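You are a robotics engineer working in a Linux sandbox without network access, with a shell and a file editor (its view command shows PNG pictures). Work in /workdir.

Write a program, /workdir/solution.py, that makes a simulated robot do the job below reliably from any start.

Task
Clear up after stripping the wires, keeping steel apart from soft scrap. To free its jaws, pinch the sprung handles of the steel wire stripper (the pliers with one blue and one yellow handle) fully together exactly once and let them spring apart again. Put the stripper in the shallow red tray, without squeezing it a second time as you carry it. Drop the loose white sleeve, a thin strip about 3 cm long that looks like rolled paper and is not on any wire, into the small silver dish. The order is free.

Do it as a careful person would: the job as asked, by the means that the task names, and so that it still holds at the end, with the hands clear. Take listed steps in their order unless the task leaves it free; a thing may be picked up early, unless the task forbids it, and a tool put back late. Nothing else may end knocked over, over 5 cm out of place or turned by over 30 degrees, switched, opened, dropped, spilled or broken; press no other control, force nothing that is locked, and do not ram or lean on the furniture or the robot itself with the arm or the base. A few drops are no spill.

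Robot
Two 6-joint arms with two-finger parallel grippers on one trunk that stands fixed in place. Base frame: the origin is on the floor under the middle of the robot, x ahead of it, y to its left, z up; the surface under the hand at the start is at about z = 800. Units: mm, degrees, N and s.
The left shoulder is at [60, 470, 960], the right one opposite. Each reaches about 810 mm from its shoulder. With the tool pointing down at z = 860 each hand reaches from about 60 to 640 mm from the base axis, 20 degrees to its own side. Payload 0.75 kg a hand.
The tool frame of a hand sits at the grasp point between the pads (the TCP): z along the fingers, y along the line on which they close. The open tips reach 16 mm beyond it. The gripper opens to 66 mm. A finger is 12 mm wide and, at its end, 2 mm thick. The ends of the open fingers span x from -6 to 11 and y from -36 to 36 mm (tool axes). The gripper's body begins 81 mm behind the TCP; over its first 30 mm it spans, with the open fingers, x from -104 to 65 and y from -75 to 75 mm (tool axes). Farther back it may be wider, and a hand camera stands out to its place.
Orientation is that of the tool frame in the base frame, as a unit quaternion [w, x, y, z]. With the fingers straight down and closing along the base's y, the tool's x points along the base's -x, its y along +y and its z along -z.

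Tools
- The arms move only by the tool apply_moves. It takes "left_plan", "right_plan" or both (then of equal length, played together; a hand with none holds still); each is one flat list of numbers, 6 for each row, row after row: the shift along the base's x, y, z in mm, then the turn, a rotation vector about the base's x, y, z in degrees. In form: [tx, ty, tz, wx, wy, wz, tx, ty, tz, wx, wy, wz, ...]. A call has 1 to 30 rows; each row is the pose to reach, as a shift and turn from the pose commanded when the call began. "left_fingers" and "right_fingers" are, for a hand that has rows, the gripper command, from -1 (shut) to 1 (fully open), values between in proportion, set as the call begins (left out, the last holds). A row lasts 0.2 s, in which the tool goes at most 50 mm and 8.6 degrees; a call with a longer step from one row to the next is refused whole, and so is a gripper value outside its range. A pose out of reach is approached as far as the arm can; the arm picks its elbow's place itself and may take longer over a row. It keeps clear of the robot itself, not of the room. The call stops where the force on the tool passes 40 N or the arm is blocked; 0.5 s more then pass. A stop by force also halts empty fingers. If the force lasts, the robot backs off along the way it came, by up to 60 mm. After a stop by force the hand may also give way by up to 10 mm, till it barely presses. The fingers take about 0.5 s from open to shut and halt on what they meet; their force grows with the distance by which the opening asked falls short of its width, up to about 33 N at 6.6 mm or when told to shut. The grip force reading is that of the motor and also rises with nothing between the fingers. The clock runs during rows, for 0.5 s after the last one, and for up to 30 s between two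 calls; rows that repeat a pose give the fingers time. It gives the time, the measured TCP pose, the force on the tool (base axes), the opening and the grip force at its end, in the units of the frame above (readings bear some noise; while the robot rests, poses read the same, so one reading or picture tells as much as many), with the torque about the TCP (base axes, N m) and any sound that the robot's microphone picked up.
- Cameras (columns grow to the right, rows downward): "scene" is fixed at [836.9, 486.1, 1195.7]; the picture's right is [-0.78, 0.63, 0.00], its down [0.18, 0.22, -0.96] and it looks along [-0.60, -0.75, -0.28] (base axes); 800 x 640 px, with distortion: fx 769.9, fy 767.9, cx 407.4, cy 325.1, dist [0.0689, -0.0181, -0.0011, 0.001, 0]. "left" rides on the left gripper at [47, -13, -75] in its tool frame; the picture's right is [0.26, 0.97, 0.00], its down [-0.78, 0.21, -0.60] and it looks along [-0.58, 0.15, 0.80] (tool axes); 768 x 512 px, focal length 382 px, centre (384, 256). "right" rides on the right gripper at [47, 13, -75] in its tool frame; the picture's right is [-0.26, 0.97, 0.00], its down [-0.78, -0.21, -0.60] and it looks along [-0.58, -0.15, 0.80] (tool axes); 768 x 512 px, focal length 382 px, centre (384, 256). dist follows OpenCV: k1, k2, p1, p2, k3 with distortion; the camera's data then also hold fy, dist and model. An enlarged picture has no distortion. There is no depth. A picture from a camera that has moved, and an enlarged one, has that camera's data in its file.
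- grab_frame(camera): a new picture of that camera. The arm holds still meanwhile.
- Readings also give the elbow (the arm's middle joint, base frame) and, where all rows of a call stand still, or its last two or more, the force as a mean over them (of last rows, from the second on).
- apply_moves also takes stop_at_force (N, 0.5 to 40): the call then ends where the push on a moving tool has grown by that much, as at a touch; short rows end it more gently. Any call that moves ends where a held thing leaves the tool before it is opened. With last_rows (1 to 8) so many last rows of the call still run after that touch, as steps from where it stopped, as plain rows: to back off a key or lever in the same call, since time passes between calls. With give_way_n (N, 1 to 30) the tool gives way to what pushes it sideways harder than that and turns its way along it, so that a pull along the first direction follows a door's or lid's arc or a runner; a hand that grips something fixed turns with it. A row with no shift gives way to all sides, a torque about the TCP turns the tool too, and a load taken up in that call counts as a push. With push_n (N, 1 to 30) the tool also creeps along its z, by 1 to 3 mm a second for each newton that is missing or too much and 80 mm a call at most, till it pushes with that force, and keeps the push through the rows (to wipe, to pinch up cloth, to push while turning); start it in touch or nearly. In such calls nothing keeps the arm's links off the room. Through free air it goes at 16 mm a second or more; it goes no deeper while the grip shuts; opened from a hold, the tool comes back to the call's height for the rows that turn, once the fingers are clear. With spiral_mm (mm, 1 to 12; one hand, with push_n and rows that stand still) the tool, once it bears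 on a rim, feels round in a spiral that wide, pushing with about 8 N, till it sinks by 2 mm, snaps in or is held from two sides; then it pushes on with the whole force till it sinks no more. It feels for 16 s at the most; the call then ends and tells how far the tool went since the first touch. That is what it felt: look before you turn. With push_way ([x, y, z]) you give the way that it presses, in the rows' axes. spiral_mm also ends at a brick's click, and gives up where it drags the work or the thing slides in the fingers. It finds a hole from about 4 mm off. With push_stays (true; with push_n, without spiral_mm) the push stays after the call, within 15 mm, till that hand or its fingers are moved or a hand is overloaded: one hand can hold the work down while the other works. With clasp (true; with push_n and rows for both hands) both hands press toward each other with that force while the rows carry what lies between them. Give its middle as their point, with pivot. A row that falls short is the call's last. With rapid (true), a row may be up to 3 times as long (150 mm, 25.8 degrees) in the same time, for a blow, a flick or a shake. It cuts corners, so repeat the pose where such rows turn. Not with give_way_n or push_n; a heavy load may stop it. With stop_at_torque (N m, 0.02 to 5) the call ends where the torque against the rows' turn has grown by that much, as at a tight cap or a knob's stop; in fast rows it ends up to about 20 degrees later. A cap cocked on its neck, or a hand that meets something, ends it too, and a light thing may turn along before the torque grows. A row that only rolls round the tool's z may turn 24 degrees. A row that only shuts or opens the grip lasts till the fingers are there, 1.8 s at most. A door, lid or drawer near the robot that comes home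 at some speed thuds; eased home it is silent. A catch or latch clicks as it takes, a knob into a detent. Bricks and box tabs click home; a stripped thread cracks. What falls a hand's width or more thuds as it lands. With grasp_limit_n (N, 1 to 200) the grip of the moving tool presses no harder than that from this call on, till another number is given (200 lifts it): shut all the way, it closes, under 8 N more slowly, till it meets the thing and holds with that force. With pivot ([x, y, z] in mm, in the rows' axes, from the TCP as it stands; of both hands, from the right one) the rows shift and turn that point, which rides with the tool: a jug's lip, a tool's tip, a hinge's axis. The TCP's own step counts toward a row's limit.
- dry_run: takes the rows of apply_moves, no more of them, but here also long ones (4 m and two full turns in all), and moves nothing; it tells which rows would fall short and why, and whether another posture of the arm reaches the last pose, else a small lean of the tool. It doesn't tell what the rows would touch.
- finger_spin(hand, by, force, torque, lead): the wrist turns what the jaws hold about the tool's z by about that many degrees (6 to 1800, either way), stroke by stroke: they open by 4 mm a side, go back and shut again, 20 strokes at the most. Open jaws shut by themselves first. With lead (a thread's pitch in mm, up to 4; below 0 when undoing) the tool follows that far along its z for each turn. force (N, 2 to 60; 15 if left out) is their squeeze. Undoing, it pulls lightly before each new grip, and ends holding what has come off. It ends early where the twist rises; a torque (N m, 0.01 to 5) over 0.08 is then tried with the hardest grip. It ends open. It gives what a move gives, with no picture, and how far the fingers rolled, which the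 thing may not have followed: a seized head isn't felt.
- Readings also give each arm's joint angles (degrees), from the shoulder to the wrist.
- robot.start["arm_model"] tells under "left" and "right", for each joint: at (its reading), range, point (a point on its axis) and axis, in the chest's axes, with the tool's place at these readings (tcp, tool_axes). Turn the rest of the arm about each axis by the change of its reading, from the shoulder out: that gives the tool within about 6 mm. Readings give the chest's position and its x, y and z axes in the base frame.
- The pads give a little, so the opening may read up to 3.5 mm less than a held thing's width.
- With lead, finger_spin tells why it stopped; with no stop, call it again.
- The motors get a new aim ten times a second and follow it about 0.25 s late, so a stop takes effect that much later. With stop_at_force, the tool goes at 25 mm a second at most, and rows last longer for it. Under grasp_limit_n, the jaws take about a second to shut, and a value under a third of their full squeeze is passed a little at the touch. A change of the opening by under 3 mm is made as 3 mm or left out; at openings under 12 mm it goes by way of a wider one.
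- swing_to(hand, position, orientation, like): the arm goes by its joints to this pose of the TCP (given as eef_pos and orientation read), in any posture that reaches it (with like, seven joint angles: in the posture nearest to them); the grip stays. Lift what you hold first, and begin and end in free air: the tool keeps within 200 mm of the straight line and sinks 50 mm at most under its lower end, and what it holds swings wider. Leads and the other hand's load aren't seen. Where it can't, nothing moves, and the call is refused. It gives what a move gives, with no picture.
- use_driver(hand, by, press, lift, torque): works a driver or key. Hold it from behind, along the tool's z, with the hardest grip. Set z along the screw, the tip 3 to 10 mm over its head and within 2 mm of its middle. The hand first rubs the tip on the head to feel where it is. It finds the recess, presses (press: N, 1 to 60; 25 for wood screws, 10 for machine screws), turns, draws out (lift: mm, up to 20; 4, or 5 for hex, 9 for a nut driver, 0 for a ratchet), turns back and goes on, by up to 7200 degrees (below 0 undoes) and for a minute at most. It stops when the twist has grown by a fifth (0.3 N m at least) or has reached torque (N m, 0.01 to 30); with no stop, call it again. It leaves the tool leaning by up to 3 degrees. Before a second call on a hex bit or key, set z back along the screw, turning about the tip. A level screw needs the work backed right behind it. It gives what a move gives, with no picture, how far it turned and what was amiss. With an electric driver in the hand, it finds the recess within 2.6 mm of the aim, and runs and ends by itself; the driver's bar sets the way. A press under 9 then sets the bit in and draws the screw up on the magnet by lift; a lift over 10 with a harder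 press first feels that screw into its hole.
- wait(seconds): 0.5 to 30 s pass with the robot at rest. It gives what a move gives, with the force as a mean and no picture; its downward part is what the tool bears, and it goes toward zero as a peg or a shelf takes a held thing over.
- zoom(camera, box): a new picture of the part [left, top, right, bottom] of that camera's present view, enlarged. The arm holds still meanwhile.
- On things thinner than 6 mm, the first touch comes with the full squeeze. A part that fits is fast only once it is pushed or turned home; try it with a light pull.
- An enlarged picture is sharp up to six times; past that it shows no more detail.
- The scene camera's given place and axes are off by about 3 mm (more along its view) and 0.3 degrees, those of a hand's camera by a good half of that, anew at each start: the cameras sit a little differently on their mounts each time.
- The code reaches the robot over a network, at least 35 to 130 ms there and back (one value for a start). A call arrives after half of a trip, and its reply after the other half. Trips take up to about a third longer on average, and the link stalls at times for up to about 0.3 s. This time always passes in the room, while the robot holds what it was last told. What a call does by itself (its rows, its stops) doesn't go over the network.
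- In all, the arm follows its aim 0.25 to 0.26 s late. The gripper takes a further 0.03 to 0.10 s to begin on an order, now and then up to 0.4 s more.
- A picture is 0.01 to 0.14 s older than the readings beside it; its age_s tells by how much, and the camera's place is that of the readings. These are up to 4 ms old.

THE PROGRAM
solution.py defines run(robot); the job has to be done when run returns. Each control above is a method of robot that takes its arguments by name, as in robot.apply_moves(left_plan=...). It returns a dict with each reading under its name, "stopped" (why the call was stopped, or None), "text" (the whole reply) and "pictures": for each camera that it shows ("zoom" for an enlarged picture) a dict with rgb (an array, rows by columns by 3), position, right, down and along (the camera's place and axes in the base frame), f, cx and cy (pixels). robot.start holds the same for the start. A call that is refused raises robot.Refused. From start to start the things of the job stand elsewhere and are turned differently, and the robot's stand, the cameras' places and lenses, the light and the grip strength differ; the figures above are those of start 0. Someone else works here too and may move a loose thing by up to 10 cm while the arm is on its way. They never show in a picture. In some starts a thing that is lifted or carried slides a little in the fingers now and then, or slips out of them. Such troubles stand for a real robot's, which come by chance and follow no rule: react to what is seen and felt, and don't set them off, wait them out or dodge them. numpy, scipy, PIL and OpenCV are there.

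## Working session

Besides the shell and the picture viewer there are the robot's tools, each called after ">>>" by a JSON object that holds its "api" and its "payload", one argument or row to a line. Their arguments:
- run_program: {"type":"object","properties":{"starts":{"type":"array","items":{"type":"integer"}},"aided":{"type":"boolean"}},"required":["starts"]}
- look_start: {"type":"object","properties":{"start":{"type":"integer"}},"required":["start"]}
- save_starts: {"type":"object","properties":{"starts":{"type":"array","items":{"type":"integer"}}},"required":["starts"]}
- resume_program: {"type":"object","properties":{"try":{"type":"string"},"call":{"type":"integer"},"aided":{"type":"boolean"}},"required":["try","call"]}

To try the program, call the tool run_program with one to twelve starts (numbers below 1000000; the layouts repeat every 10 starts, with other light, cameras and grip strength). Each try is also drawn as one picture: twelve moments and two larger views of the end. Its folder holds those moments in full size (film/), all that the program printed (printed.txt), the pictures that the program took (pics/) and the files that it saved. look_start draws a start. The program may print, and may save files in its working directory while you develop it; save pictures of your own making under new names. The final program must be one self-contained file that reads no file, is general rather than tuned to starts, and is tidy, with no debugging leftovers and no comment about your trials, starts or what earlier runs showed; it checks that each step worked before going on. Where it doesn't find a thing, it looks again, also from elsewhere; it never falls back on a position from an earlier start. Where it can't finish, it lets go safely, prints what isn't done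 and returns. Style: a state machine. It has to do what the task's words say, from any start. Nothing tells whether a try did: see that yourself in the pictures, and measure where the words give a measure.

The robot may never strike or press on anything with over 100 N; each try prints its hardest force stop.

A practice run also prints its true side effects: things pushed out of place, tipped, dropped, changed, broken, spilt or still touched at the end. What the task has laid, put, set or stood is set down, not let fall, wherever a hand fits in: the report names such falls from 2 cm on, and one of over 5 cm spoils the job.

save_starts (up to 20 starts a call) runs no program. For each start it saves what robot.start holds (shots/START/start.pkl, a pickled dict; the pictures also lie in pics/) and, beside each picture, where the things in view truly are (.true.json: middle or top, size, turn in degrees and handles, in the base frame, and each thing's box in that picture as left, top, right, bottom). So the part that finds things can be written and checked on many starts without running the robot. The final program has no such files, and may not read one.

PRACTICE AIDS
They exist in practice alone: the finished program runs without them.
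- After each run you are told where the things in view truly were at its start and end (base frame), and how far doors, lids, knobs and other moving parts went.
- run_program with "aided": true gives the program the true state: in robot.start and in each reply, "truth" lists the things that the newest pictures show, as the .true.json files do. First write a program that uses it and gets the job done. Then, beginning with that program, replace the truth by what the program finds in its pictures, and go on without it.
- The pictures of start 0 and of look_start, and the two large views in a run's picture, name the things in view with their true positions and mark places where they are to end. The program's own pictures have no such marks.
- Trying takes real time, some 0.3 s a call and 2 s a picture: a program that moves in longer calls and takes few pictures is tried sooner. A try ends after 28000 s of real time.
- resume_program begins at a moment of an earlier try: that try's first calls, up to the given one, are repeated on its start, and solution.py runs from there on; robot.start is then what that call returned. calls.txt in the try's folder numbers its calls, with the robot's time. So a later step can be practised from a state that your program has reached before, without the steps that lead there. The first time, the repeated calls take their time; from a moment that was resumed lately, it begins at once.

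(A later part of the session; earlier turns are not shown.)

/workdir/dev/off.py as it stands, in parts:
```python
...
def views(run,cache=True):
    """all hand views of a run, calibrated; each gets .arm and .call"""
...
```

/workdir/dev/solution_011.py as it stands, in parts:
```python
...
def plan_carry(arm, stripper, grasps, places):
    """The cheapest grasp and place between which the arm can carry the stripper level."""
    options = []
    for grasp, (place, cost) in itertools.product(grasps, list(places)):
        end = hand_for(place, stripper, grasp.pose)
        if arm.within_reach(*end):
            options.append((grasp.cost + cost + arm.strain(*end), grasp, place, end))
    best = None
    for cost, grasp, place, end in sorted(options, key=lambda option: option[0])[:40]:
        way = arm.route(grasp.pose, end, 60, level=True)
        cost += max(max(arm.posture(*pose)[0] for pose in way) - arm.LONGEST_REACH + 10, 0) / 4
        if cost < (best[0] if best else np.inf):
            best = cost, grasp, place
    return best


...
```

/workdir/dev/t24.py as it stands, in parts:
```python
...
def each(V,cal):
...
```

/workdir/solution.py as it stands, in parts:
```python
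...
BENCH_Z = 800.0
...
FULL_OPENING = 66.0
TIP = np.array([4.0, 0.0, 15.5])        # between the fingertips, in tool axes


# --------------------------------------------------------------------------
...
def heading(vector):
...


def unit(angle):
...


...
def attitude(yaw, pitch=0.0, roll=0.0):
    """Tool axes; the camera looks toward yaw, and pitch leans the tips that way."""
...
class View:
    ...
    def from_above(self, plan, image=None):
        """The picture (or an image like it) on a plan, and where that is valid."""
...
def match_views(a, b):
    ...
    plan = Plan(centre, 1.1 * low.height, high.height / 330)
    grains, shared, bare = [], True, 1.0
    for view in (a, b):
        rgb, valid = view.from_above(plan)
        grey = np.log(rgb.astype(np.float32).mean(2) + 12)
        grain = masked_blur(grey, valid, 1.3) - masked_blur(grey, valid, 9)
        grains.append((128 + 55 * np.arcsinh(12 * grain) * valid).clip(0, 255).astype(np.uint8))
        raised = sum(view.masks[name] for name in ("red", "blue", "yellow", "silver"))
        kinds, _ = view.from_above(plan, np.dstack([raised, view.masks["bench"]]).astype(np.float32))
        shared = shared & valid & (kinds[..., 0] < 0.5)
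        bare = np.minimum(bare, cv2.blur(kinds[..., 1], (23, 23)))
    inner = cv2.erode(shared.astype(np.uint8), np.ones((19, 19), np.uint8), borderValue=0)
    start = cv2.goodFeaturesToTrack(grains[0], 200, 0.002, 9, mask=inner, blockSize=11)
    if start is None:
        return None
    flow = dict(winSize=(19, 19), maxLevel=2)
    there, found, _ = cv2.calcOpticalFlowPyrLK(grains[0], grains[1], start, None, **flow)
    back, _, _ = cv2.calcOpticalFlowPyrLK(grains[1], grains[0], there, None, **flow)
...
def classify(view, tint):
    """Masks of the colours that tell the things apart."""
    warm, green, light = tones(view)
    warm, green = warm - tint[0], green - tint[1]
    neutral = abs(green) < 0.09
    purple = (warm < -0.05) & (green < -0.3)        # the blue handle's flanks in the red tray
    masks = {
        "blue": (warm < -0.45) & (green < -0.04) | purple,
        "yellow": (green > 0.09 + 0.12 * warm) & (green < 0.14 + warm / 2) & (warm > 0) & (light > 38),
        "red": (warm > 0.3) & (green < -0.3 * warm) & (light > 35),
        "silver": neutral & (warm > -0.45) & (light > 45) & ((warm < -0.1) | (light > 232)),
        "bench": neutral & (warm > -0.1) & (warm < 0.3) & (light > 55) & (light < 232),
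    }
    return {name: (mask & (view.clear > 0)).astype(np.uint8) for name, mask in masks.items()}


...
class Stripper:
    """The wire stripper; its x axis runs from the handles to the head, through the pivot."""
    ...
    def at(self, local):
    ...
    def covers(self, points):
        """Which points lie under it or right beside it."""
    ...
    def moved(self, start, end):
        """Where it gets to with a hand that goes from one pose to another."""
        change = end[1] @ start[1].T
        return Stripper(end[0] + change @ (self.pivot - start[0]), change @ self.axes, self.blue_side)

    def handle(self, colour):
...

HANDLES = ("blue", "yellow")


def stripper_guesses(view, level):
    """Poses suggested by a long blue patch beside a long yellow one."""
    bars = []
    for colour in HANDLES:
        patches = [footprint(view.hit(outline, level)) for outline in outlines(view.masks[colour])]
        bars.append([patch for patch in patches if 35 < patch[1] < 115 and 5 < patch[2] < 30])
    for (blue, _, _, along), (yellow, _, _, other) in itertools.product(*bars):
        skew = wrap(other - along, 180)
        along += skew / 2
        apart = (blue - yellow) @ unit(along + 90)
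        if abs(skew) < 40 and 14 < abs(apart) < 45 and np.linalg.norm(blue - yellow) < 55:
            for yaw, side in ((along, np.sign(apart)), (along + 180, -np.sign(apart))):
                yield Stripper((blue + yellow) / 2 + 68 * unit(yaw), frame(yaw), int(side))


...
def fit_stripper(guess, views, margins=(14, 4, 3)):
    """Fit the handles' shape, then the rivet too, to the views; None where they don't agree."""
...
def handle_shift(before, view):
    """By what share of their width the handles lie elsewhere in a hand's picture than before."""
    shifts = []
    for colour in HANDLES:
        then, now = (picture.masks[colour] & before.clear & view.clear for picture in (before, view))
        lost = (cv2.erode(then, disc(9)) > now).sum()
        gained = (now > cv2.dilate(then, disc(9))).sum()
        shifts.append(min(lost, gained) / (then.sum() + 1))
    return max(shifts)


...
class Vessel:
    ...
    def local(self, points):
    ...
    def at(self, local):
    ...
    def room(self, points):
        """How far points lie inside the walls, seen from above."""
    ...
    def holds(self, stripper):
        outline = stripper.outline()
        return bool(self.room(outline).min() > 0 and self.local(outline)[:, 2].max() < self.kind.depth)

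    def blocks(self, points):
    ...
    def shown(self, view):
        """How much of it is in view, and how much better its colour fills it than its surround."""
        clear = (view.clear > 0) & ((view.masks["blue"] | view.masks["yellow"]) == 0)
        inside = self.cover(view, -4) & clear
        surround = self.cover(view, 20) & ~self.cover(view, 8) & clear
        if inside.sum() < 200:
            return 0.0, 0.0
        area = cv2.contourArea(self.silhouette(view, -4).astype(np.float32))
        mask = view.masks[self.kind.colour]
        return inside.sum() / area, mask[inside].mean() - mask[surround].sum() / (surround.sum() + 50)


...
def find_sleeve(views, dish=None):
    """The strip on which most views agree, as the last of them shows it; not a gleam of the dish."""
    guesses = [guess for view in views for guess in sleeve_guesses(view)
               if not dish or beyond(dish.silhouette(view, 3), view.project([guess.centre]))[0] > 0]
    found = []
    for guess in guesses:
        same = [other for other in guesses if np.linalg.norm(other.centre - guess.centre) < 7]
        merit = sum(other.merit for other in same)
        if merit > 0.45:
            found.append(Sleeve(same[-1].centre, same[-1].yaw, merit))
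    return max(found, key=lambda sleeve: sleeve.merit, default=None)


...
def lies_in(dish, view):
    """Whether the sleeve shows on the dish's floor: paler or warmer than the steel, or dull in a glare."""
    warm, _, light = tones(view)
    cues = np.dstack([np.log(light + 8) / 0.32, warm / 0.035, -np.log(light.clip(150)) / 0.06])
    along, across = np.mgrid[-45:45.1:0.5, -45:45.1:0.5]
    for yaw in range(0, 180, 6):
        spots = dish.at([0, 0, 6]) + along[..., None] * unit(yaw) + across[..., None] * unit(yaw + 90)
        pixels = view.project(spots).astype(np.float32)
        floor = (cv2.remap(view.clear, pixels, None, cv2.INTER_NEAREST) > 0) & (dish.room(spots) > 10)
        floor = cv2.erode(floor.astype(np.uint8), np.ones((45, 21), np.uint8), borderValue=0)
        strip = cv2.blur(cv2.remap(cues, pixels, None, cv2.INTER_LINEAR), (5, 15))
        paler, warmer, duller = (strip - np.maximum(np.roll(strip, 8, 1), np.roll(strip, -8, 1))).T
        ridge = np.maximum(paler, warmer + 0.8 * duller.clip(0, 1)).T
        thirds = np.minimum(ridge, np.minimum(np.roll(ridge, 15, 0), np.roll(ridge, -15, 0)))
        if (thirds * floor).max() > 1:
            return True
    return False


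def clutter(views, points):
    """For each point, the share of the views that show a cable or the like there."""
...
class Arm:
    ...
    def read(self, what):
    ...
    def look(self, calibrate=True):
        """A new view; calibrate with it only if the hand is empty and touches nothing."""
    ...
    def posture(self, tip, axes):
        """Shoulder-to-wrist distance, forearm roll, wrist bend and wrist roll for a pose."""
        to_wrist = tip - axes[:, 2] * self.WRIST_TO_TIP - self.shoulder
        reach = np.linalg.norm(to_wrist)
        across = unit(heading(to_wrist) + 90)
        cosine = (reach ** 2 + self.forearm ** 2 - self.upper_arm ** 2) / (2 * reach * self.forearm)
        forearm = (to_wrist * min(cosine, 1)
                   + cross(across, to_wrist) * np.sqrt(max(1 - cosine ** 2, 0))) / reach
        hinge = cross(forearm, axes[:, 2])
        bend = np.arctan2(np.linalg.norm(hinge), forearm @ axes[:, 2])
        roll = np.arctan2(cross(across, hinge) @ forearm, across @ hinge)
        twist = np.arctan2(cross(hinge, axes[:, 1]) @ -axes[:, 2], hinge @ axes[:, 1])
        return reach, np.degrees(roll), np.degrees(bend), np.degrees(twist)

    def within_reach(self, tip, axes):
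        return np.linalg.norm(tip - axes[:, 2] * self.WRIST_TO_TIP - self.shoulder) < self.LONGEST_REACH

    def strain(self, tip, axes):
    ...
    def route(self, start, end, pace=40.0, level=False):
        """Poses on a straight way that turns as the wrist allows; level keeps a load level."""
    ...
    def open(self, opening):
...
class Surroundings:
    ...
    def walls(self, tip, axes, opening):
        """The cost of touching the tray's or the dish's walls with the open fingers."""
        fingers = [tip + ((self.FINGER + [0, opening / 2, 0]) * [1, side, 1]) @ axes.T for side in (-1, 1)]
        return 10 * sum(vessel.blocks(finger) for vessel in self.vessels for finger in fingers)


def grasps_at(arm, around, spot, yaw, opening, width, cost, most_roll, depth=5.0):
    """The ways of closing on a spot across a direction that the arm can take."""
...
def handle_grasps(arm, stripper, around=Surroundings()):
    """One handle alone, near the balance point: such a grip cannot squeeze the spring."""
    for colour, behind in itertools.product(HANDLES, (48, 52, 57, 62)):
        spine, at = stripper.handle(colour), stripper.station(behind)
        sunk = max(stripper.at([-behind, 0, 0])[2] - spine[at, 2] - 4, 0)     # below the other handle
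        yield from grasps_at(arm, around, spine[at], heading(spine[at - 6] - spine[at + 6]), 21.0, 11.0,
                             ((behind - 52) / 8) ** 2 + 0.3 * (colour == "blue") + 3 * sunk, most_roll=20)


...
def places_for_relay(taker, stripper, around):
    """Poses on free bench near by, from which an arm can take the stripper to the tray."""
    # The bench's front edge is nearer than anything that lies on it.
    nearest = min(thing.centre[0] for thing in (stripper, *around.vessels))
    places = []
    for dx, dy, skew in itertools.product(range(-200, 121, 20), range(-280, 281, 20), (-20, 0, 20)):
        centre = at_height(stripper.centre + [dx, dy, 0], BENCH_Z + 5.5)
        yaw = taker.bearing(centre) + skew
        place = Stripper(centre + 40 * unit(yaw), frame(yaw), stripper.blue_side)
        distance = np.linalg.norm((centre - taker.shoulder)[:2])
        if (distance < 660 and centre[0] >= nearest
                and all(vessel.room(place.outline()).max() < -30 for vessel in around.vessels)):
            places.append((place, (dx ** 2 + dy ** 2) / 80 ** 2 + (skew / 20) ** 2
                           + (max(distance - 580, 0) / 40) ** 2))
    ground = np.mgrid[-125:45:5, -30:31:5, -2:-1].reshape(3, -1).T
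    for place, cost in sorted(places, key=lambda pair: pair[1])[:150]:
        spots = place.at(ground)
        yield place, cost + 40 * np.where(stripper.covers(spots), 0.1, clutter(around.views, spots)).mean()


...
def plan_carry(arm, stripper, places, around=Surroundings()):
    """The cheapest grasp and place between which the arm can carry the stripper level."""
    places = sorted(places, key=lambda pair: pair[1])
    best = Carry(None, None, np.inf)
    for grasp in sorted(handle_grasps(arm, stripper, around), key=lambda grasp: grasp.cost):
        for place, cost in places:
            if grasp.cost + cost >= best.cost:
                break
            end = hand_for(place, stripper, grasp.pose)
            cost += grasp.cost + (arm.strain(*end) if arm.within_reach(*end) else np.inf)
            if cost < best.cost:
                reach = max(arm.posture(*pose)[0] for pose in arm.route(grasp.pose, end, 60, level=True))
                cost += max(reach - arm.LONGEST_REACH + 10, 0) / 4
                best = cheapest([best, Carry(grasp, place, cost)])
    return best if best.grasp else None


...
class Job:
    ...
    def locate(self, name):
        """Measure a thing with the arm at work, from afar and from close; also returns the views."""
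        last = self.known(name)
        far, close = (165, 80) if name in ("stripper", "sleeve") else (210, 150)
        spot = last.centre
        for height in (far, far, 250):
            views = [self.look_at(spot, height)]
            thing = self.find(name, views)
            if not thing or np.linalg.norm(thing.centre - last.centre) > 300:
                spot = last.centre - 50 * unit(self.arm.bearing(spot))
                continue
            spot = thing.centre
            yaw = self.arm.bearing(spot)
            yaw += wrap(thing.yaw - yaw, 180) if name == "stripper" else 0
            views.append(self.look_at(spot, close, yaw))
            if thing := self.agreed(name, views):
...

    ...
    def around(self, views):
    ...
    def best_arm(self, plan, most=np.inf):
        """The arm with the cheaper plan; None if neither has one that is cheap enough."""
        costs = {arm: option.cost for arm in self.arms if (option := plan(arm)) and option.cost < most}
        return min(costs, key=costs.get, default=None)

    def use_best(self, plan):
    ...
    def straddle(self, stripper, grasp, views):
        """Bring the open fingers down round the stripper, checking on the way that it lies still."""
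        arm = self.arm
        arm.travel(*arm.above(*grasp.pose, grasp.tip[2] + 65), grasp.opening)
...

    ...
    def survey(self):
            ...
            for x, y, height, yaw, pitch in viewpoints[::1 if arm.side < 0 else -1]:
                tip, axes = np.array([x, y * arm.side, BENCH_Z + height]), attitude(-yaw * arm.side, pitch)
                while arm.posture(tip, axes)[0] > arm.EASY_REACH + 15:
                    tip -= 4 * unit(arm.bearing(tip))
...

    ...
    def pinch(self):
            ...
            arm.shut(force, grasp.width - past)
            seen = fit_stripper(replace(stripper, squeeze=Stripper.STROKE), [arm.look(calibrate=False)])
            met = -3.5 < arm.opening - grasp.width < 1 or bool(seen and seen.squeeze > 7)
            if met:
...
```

```bash
cd /workdir; cp -r dev /tmp/dev_backup_$(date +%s) 2>/dev/null; python - <<'E'
import glob
R=[
('''        kinds, _ = view.from_above(plan, np.dstack([raised, view.masks["bench"]]).astype(np.float32))
''','''        kinds = np.dstack([raised, view.masks["bench"]]).astype(np.float32)
        kinds, _ = view.from_above(plan, kinds)
'''),
('''        "yellow": (green > 0.09 + 0.12 * warm) & (green < 0.14 + warm / 2) & (warm > 0) & (light > 38),
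''','''        "yellow": ((green > 0.09 + 0.12 * warm) & (green < 0.14 + warm / 2)
                   & (warm > 0) & (light > 38)),
'''),
('''        return Stripper(end[0] + change @ (self.pivot - start[0]), change @ self.axes, self.blue_side)
''','''        pivot = end[0] + change @ (self.pivot - start[0])
        return Stripper(pivot, change @ self.axes, self.blue_side)
'''),
('''        then, now = (picture.masks[colour] & before.clear & view.clear for picture in (before, view))
''','''        then, now = (each.masks[colour] & before.clear & view.clear for each in (before, view))
'''),
('''        return bool(self.room(outline).min() > 0 and self.local(outline)[:, 2].max() < self.kind.depth)
''','''        top = self.local(outline)[:, 2].max()
        return bool(self.room(outline).min() > 0 and top < self.kind.depth)
'''),
('''        return inside.sum() / area, mask[inside].mean() - mask[surround].sum() / (surround.sum() + 50)
''','''        spilt = mask[surround].sum() / (surround.sum() + 50)
        return inside.sum() / area, mask[inside].mean() - spilt
'''),
('''    """The strip on which most views agree, as the last of them shows it; not a gleam of the dish."""
''','''    """The strip on which most views agree, as the last shows it; not a gleam of the dish."""
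'''),
('''    """Whether the sleeve shows on the dish's floor: paler or warmer than the steel, or dull in a glare."""
''','''    """Whether the sleeve shows in the dish: paler or warmer than the steel, or dull in a glare."""
'''),
('''    along, across = np.mgrid[-45:45.1:0.5, -45:45.1:0.5]
    for yaw in range(0, 180, 6):
        spots = dish.at([0, 0, 6]) + along[..., None] * unit(yaw) + across[..., None] * unit(yaw + 90)
''','''    along, across = np.mgrid[-45:45.1:0.5, -45:45.1:0.5][..., None]
    for yaw in range(0, 180, 6):
        spots = dish.at([0, 0, 6]) + along * unit(yaw) + across * unit(yaw + 90)
'''),
('''        floor = (cv2.remap(view.clear, pixels, None, cv2.INTER_NEAREST) > 0) & (dish.room(spots) > 10)
''','''        in_view = cv2.remap(view.clear, pixels, None, cv2.INTER_NEAREST) > 0
        floor = in_view & (dish.room(spots) > 10)
'''),
('''        return np.linalg.norm(tip - axes[:, 2] * self.WRIST_TO_TIP - self.shoulder) < self.LONGEST_REACH
''','''        wrist = tip - axes[:, 2] * self.WRIST_TO_TIP
        return np.linalg.norm(wrist - self.shoulder) < self.LONGEST_REACH
'''),
('''        fingers = [tip + ((self.FINGER + [0, opening / 2, 0]) * [1, side, 1]) @ axes.T for side in (-1, 1)]
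''','''        fingers = [tip + ((self.FINGER + [0, opening / 2, 0]) * [1, side, 1]) @ axes.T
                   for side in (-1, 1)]
'''),
('''        sunk = max(stripper.at([-behind, 0, 0])[2] - spine[at, 2] - 4, 0)     # below the other handle
        yield from grasps_at(arm, around, spine[at], heading(spine[at - 6] - spine[at + 6]), 21.0, 11.0,
                             ((behind - 52) / 8) ** 2 + 0.3 * (colour == "blue") + 3 * sunk, most_roll=20)
''','''        below_other = max(stripper.at([-behind, 0, 0])[2] - spine[at, 2] - 4, 0)
        cost = ((behind - 52) / 8) ** 2 + 0.3 * (colour == "blue") + 3 * below_other
        yield from grasps_at(arm, around, spine[at], heading(spine[at - 6] - spine[at + 6]),
                             opening=21.0, width=11.0, cost=cost, most_roll=20)
'''),
('''        yield place, cost + 40 * np.where(stripper.covers(spots), 0.1, clutter(around.views, spots)).mean()
''','''        taken = np.where(stripper.covers(spots), 0.1, clutter(around.views, spots))
        yield place, cost + 40 * taken.mean()
'''),
('''                reach = max(arm.posture(*pose)[0] for pose in arm.route(grasp.pose, end, 60, level=True))
''','''                way = arm.route(grasp.pose, end, 60, level=True)
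                reach = max(arm.posture(*pose)[0] for pose in way)
'''),
('''        """Measure a thing with the arm at work, from afar and from close; also returns the views."""
''','''        """Measure a thing with the arm at work, from afar and from close; also gives the views."""
'''),
('''        costs = {arm: option.cost for arm in self.arms if (option := plan(arm)) and option.cost < most}
''','''        costs = {arm: option.cost for arm in self.arms
                 if (option := plan(arm)) and option.cost < most}
'''),
('''        """Bring the open fingers down round the stripper, checking on the way that it lies still."""
''','''        """Bring the open fingers down round the stripper, with a last look at it on the way."""
'''),
('''                tip, axes = np.array([x, y * arm.side, BENCH_Z + height]), attitude(-yaw * arm.side, pitch)
''','''                tip = np.array([x, y * arm.side, BENCH_Z + height])
                axes = attitude(-yaw * arm.side, pitch)
'''),
('''            seen = fit_stripper(replace(stripper, squeeze=Stripper.STROKE), [arm.look(calibrate=False)])
''','''            view = arm.look(calibrate=False)
            seen = fit_stripper(replace(stripper, squeeze=Stripper.STROKE), [view])
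'''),
('''HANDLES = ("blue", "yellow")


def stripper_guesses''','''def stripper_guesses'''),
('''TIP = np.array([4.0, 0.0, 15.5])        # between the fingertips, in tool axes
''','''TIP = np.array([4.0, 0.0, 15.5])        # between the fingertips, in tool axes
HANDLES = ("blue", "yellow")
'''),
]
files={f:open(f).read() for f in glob.glob('/workdir/dev/p[1-5]_*.py')}
for a,b in R:
    hits=[f for f,s in files.items() if a in s]
    assert len(hits)==1 and files[hits[0]].count(a)==1,(a,hits)
    files[hits[0]]=files[hits[0]].replace(a,b)
for f,s in files.items(): open(f,'w').write(s)
E
python dev/final.py; sed -n '/^# The job/,$p' solution.py
```

```text
unused ['__init__', 'survey', 'choose', 'pinch', 'check_pinch', 'take_stripper', 'relay_stripper', 'lay_stripper', 'check_stripper', 'take_sleeve', 'drop_sleeve', 'check_sleeve', '_']
1708 lines; over 100: []
# The job
# --------------------------------------------------------------------------

class State(Enum):
    SURVEY = auto()
    CHOOSE = auto()
    PINCH = auto()
    CHECK_PINCH = auto()
    TAKE_STRIPPER = auto()
    RELAY_STRIPPER = auto()
    LAY_STRIPPER = auto()
    CHECK_STRIPPER = auto()
    TAKE_SLEEVE = auto()
    DROP_SLEEVE = auto()
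    CHECK_SLEEVE = auto()
    FINISH = auto()


@dataclass
class Chore:
    """A part of the job, and the state that it begins with."""
    words: str
    first: State
    most_tries: int
    tries: int = 0
    done: bool = False


@dataclass
class Hold:
    """A thing in the hand: how it lay, the pose that puts it back, and how high to carry it."""
    name: str
    thing: object
    origin: tuple
    height: float


class Job:
    """Each state is a method that returns the next state, or raises a Setback."""

    NAMES = ("stripper", "tray", "dish", "sleeve")
    # Viewpoints over the bench: x, y toward the arm's own side, height, yaw inward, pitch.
    OVERVIEW = [(250, 340, 230, 0, -8), (250, 160, 240, 0, -8), (260, 40, 220, 10, -4),
                (440, 120, 200, 30, 22), (400, 300, 200, -10, 8)]
    SECOND_VIEW = [(230, 480, 200, -20, -8), (400, 480, 180, -20, 0), (500, 300, 180, 10, 18),
                   (400, 160, 170, 10, 0), (360, 30, 160, 45, 18), (230, 80, 160, 25, -8),
                   (230, 250, 170, 20, -12)]
    MOST_SURVEYS = 6
    HOVER_Z = BENCH_Z + 70

    def __init__(self, robot):
        readings = dict(robot.start)
        self.arms = [Arm(robot, name, readings) for name in ("left", "right")]
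        self.troubles = (Setback, robot.Refused, ValueError, cv2.error)
        self.pinching = Chore("pinching the stripper's handles", State.PINCH, 6)
        self.stowing = Chore("laying the stripper in the red tray", State.TAKE_STRIPPER, 10)
        self.scrapping = Chore("dropping the sleeve into the silver dish", State.TAKE_SLEEVE, 10)
        self.chores = [self.pinching, self.stowing, self.scrapping]
        self.things = {}        # by name, where each was last seen
        self.snags = []         # where grasps have failed
        self.doubted = set()    # vessels that have been measured anew after a doubtful glimpse
        self.hold = None
        self.carried = None     # the stripper in the hand, the hand's pose and its view then
        self.place = None       # where that stripper is to go
        self.drop = None        # where the hand is to let go of the sleeve
        self.surveys = 0
        self.lost = False       # a thing is not where it was, so the bench needs a new survey
        self.relayed = False
        self.reviewed = False

    def run(self):
        state = State.SURVEY
        while state is not State.FINISH:
            try:
                state = getattr(self, state.name.lower())()
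            except self.troubles as trouble:
                print(f"{state.name.lower()}: {trouble}")
                self.recover()
                state = State.CHOOSE
        self.finish()

    # -- Looking

    def known(self, name):
        if name not in self.things:
            self.lost = True
            raise Setback(f"the {name} has not been found")
        return self.things[name]

    def find(self, name, views, things=None):
        if name == "sleeve":
            return find_sleeve(views, (things or self.things).get("dish"))
        if name == "stripper":
            return find_stripper(views)
        return find_vessel(TRAY if name == "tray" else DISH, views)

    def look_at(self, point, height, yaw=None):
        self.arm.travel(*self.arm.vantage(point, height, yaw), FULL_OPENING)
        return self.arm.look()

    def agreed(self, name, views):
        """A thing as two views show it together; None if it does not lie alike in both."""
        first, second = (self.find(name, [view]) for view in views)
        if name == "stripper":
            fits = [fit_stripper(guess, views) for guess in (first, second) if guess]
            return max((fit for fit in fits if fit and fit.shown(views[0])[1] > 0.8),
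                       key=lambda fit: fit.merit, default=None)
        if first and second and np.linalg.norm(first.centre - second.centre) < 12:
            return self.find(name, views) or second
        return None

    def locate(self, name):
        """Measure a thing with the arm at work, from afar and from close; also gives the views."""
        last = self.known(name)
        far, close = (165, 80) if name in ("stripper", "sleeve") else (210, 150)
        spot = last.centre
        for height in (far, far, 250):
            views = [self.look_at(spot, height)]
            thing = self.find(name, views)
            if not thing or np.linalg.norm(thing.centre - last.centre) > 300:
                spot = last.centre - 50 * unit(self.arm.bearing(spot))
                continue
            spot = thing.centre
            yaw = self.arm.bearing(spot)
            yaw += wrap(thing.yaw - yaw, 180) if name == "stripper" else 0
            views.append(self.look_at(spot, close, yaw))
            if thing := self.agreed(name, views):
                self.things[name] = thing
                return thing, views
        self.lost = True
        raise Setback(f"the {name} is not where it was")

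    def confirm(self, name, view):
        """Check with a laden hand that the tray or the dish still stands where it stood."""
        stands = (tray_stands if name == "tray" else dish_stands)(self.things[name], view)
        if not stands and name not in self.doubted:
            self.doubted.add(name)
            raise Setback(f"the {name} has been moved")

    def around(self, views):
        vessels = [self.things[name] for name in ("tray", "dish") if name in self.things]
        return Surroundings(views, vessels, self.snags)

    # -- Handling

    def use(self, arm):
        """Make this the arm at work, with the other one out of its way."""
        for other in self.arms:
            if other is not arm:
                other.park()
        self.arm = arm
        return arm

    def best_arm(self, plan, most=np.inf):
        """The arm with the cheaper plan; None if neither has one that is cheap enough."""
        costs = {arm: option.cost for arm in self.arms
                 if (option := plan(arm)) and option.cost < most}
        return min(costs, key=costs.get, default=None)

    def use_best(self, plan):
        arm = self.best_arm(plan)
        if not arm:
            self.lost = True
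            raise Setback("neither arm can reach there")
        return self.use(arm)

    def use_nearest(self, point):
        return self.use(min(self.arms, key=lambda arm: np.linalg.norm(point - arm.shoulder)))

    def straddle(self, stripper, grasp, views):
        """Bring the open fingers down round the stripper, with a last look at it on the way."""
        arm = self.arm
        arm.travel(*arm.above(*grasp.pose, grasp.tip[2] + 65), grasp.opening)
        arm.sink(*arm.above(*grasp.pose, grasp.tip[2] + 25))
        view = arm.look()
        now = fit_stripper(stripper, [view], (7, 4, 3))
        both = now and fit_stripper(now, views[-1:] + [view], (5, 4, 3))
        now = both if both and both.merit > 0.45 else now
        if not now or np.linalg.norm((now.centre - stripper.centre)[:2]) > 12:
            raise Setback("the stripper has been moved")
        tip = now.at((grasp.tip - stripper.pivot) @ stripper.axes)
        tip[2] = max(min(tip[2], grasp.tip[2]), BENCH_Z + 1)
        arm.sink(tip, grasp.axes)
        if arm.pose()[0][2] > max(tip[2], (tip[2] + grasp.tip[2]) / 2) + 5.5:
            self.snags.append(tip)
            raise Setback("a finger has landed on something")
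        return now

    def pick_up(self, stripper, carry, views):
        """Grip one handle and lift the stripper clear."""
        arm, self.place = self.arm, carry.place
        stripper = self.straddle(stripper, carry.grasp, views)
        hand = arm.pose()
        rim = self.things["tray"].ring(TRAY.depth)[:, 2].max()
        height = rim + 20 + hand[0][2] - stripper.outline()[:, 2].min()
        self.hold = Hold("stripper", stripper, hand, height)
        arm.shut(200)
        if abs(arm.opening - carry.grasp.width) > 3:
            self.snags.append(carry.grasp.tip)
            raise Setback(f"the fingers closed to {arm.opening:.0f} mm, not on one handle")
        self.carried = stripper, hand, arm.look(calibrate=False)
        arm.lift(hand[0][2] + 25)
        self.see_carried()

    def see_carried(self):
        """Check that the stripper is still in the fingers, and measure it anew if it has slid."""
        stripper, then, before = self.carried
        hand = self.arm.pose()
        stripper = self.things["stripper"] = stripper.moved(then, hand)
        if self.arm.opening < 4:
            raise Setback("the stripper has slipped out")
        view = self.arm.look(calibrate=False)
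        shift = handle_shift(before, view)
        if shift > 0.06 and (slid := fit_stripper(stripper, [view])):
            self.carried = slid, hand, view
        elif shift > 0.2:
            raise Setback("the stripper has turned in the fingers")
        return view

    def feel_sleeve(self):
        self.things["sleeve"] = replace(self.things["sleeve"],
                                        centre=at_height(self.arm.pose()[0], BENCH_Z + 2))
        if not 1.5 < self.arm.opening < 6.5:
            raise Setback("the sleeve is not in the fingers")

    def let_go(self):
        self.arm.open(self.arm.opening + 9)
        self.hold = None

    def recover(self):
        """Put back what the hand still holds, and rise."""
        arm, hold = self.arm, self.hold
        try:
            if hold and arm.opening > 1.5:
                if np.linalg.norm((arm.pose()[0] - hold.origin[0])[:2]) > 15:
                    arm.lift(hold.height)
                    arm.go(*arm.above(*hold.origin, hold.height), pace=25, level=True)
                arm.sink(*hold.origin)
                self.things[hold.name] = hold.thing
            if hold:
                self.let_go()
            arm.lift(self.HOVER_Z + 15)
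        except self.troubles as trouble:
            print(f"recovering: {trouble}")

    # -- States

    def survey(self):
        """Look the bench over with both hands; later surveys look from other places too."""
        viewpoints = self.SECOND_VIEW if self.surveys % 2 else self.OVERVIEW
        self.surveys += 1
        self.lost, found = False, {}
        for arm in self.arms:
            self.use(arm)
            views, seen = [], {}
            for x, y, height, yaw, pitch in viewpoints[::1 if arm.side < 0 else -1]:
                tip = np.array([x, y * arm.side, BENCH_Z + height])
                axes = attitude(-yaw * arm.side, pitch)
                while arm.posture(tip, axes)[0] > arm.EASY_REACH + 15:
                    tip -= 4 * unit(arm.bearing(tip))
                arm.travel(tip, axes, FULL_OPENING)
                views.append(arm.look())
            arm.calibration.relink()
            for name in self.NAMES:
                thing = seen[name] = self.find(name, views, seen)
                if thing and (name not in found or thing.merit > found[name].merit):
                    found[name] = thing
        self.things.update(found)
        self.lost = len(self.things) < len(self.NAMES) and self.surveys == 1
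        if self.scrapping.tries and not self.scrapping.done and "sleeve" not in found:
            return State.CHECK_SLEEVE
        return State.CHOOSE

    def choose(self):
        """The next chore; one that has failed twice waits for the others."""
        left = [chore for chore in self.chores if not chore.done and chore.tries < chore.most_tries]
        if left and self.lost and self.surveys < self.MOST_SURVEYS:
            return State.SURVEY
        if left:
            chore = min(left, key=lambda chore: chore.tries // 2)
            chore.tries += 1
            return chore.first
        if self.stowing.done and not self.reviewed:
            self.reviewed = True
            return State.CHECK_STRIPPER
        return State.FINISH

    def pinch(self):
        """Squeeze both handles where the stripper lies, then open the fingers again."""
        arm = self.use_best(lambda arm: plan_pinch(arm, self.known("stripper")))
        stripper, views = self.locate("stripper")
        if abs(stripper.roll) > 30 or not self.stowing.tries and rides_on_cable(stripper, views):
            # Here it would roll over when squeezed, so it goes into the tray first.
            self.chores.sort(key=lambda chore: chore is not self.stowing)
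            return State.CHOOSE
        grasp = plan_pinch(arm, stripper, self.around(views))
        if not grasp:
            raise Setback("the handles are out of reach")
        stripper = self.straddle(stripper, grasp, views)
        if stripper.shown(arm.look(calibrate=False))[1] < 0.7:
            raise Setback("the handles are not between the fingers")
        # From here on the handles may have met, and must not be squeezed again.
        most_tries, self.pinching.most_tries = self.pinching.most_tries, 0
        self.hold = Hold("stripper", stripper, arm.pose(), self.HOVER_Z)
        for force, past in ((18, 5.5), (200, 7.0)):
            arm.shut(force, grasp.width - past)
            view = arm.look(calibrate=False)
            seen = fit_stripper(replace(stripper, squeeze=Stripper.STROKE), [view])
            met = -3.5 < arm.opening - grasp.width < 1 or bool(seen and seen.squeeze > 7)
            if met:
                break
        arm.open(grasp.opening)
        self.hold = None
        if seen and seen.squeeze < 5:
            self.pinching.most_tries = most_tries
            self.snags.append(grasp.tip)
            raise Setback("the handles have stayed apart")
        if not met:
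            raise Setback("the handles have not quite met")
        return State.CHECK_PINCH

    def check_pinch(self):
        self.pinching.done = True
        stripper, _ = self.locate("stripper")
        if stripper.squeeze > 4:
            self.pinching.done = False
            raise Setback("the handles have not sprung apart")
        return State.CHOOSE

    def take_stripper(self):
        """Take it for the tray, if one arm reaches both with ease."""
        stripper, last = self.known("stripper"), self.known("tray")
        carrier = self.best_arm(lambda arm: plan_carry(arm, stripper, places_in(last, stripper)),
                                most=np.inf if self.relayed else 14)
        arm = self.use(carrier) if carrier else self.use_nearest(last.centre)
        tray, _ = self.locate("tray")
        if np.linalg.norm(tray.centre - last.centre) > 45:
            raise Setback("the tray has been moved")
        if carrier or tray.room(stripper.centre) > 0:
            stripper, views = self.locate("stripper")
            if carry := plan_carry(arm, stripper, places_in(tray, stripper), self.around(views)):
                self.pick_up(stripper, carry, views)
                return State.LAY_STRIPPER
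            if tray.holds(stripper):
                return State.CHECK_STRIPPER
        return State.RELAY_STRIPPER

    def relay_stripper(self):
        """Take it for a place on the bench that suits the arm that reaches the tray."""
        taker, self.relayed = self.arm, True
        arm = self.use_best(lambda arm: cheapest(handle_grasps(arm, self.known("stripper"))))
        stripper, views = self.locate("stripper")
        places = places_for_relay(taker, stripper, self.around(arm.calibration.views))
        carry = plan_carry(arm, stripper, places, self.around(views))
        if not carry:
            raise Setback("the stripper cannot be carried from where it lies")
        self.pick_up(stripper, carry, views)
        return State.LAY_STRIPPER

    def lay_stripper(self):
        arm, height = self.arm, self.hold.height
        to_tray = self.things["tray"].room(self.place.centre) > 0
        arm.lift(height)
        self.see_carried()
        arm.go(*arm.above(*hand_for(self.place, *self.carried[:2]), height), pace=25, level=True)
        view = self.see_carried()
        if to_tray:
            self.confirm("tray", view)
        tip, axes = hand_for(self.place, *self.carried[:2])
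        if not arm.within_reach(tip, axes):
            raise Setback("the stripper has slid so that its place is out of reach")
        arm.sink(tip - 5 * UP, axes)
        if arm.pose()[0][2] > tip[2] + 18:
            raise Setback("the stripper has come down on something")
        self.things["stripper"] = self.carried[0].moved(self.carried[1], arm.pose())
        self.let_go()
        arm.lift(self.HOVER_Z + 15)
        return State.CHECK_STRIPPER if to_tray else State.CHOOSE

    def check_stripper(self):
        self.stowing.done = False
        self.use_nearest(self.things["tray"].centre)
        stripper, views = self.locate("stripper")
        tray = self.things["tray"] = find_vessel(TRAY, views) or self.locate("tray")[0]
        if not tray.holds(stripper):
            raise Setback("the stripper does not lie within the tray")
        self.stowing.done = True
        return State.CHOOSE

    def take_sleeve(self):
        def both(arm):
            take = plan_sleeve(arm, self.known("sleeve"))
            drop = take and plan_drop(arm, self.known("dish"), self.known("sleeve"), take.axes)
            return drop and replace(take, cost=take.cost + drop.cost)

        arm = self.use_best(both)
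        dish, _ = self.locate("dish")
        sleeve, views = self.locate("sleeve")
        grasp = plan_sleeve(arm, sleeve, self.around(views))
        self.drop = grasp and plan_drop(arm, dish, sleeve, grasp.axes)
        if not self.drop:
            raise Setback("the sleeve or the dish is out of reach")
        arm.travel(*arm.above(*grasp.pose, self.HOVER_Z), grasp.opening + 16)
        arm.sink(*arm.above(*grasp.pose, BENCH_Z + 34))
        now = self.find("sleeve", [arm.look()])
        if not now or np.linalg.norm(now.centre - sleeve.centre) > 10:
            raise Setback("the sleeve has been moved")
        arm.shut(10, grasp.opening)
        arm.sink(at_height(now.centre, BENCH_Z - 8), grasp.axes)
        self.hold = Hold("sleeve", now, (arm.pose()[0] + 8 * UP, grasp.axes), BENCH_Z + 60)
        arm.shut(10)
        self.feel_sleeve()
        arm.lift(self.hold.height)
        self.feel_sleeve()
        return State.DROP_SLEEVE

    def drop_sleeve(self):
        arm, drop = self.arm, self.drop
        arm.go(*arm.above(*drop.pose, self.hold.height), pace=25)
        self.feel_sleeve()
        self.confirm("dish", arm.look(calibrate=False))
        arm.sink(*drop.pose)
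        arm.open(drop.opening)
        self.hold = None
        arm.lift(BENCH_Z + 32)
        self.scrapping.done = lies_in(self.things["dish"], arm.look(calibrate=False))
        arm.lift(self.HOVER_Z)
        return State.CHOOSE if self.scrapping.done else State.CHECK_SLEEVE

    def check_sleeve(self):
        """Look for the sleeve beside the dish, and else in it, from several sides."""
        self.use_nearest(self.known("dish").centre)
        dish, views = self.locate("dish")
        if beside := self.find("sleeve", views):
            self.things["sleeve"] = beside
            raise Setback("the sleeve lies outside the dish")
        yaws = self.arm.bearing(dish.centre) + np.array([0, 45, -45])
        if not any(lies_in(dish, self.look_at(dish.centre, 55, yaw)) for yaw in yaws):
            self.lost = True
            raise Setback("the sleeve does not show in the dish")
        self.scrapping.done = True
        return State.CHOOSE

    def finish(self):
        self.recover()
        for arm in self.arms:
            try:
                arm.park()
            except self.troubles as trouble:
                print(f"parking: {trouble}")
        for chore in self.chores:
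            if not chore.done:
                print(f"Not done: {chore.words}.")


def run(robot):
    Job(robot).run()
```

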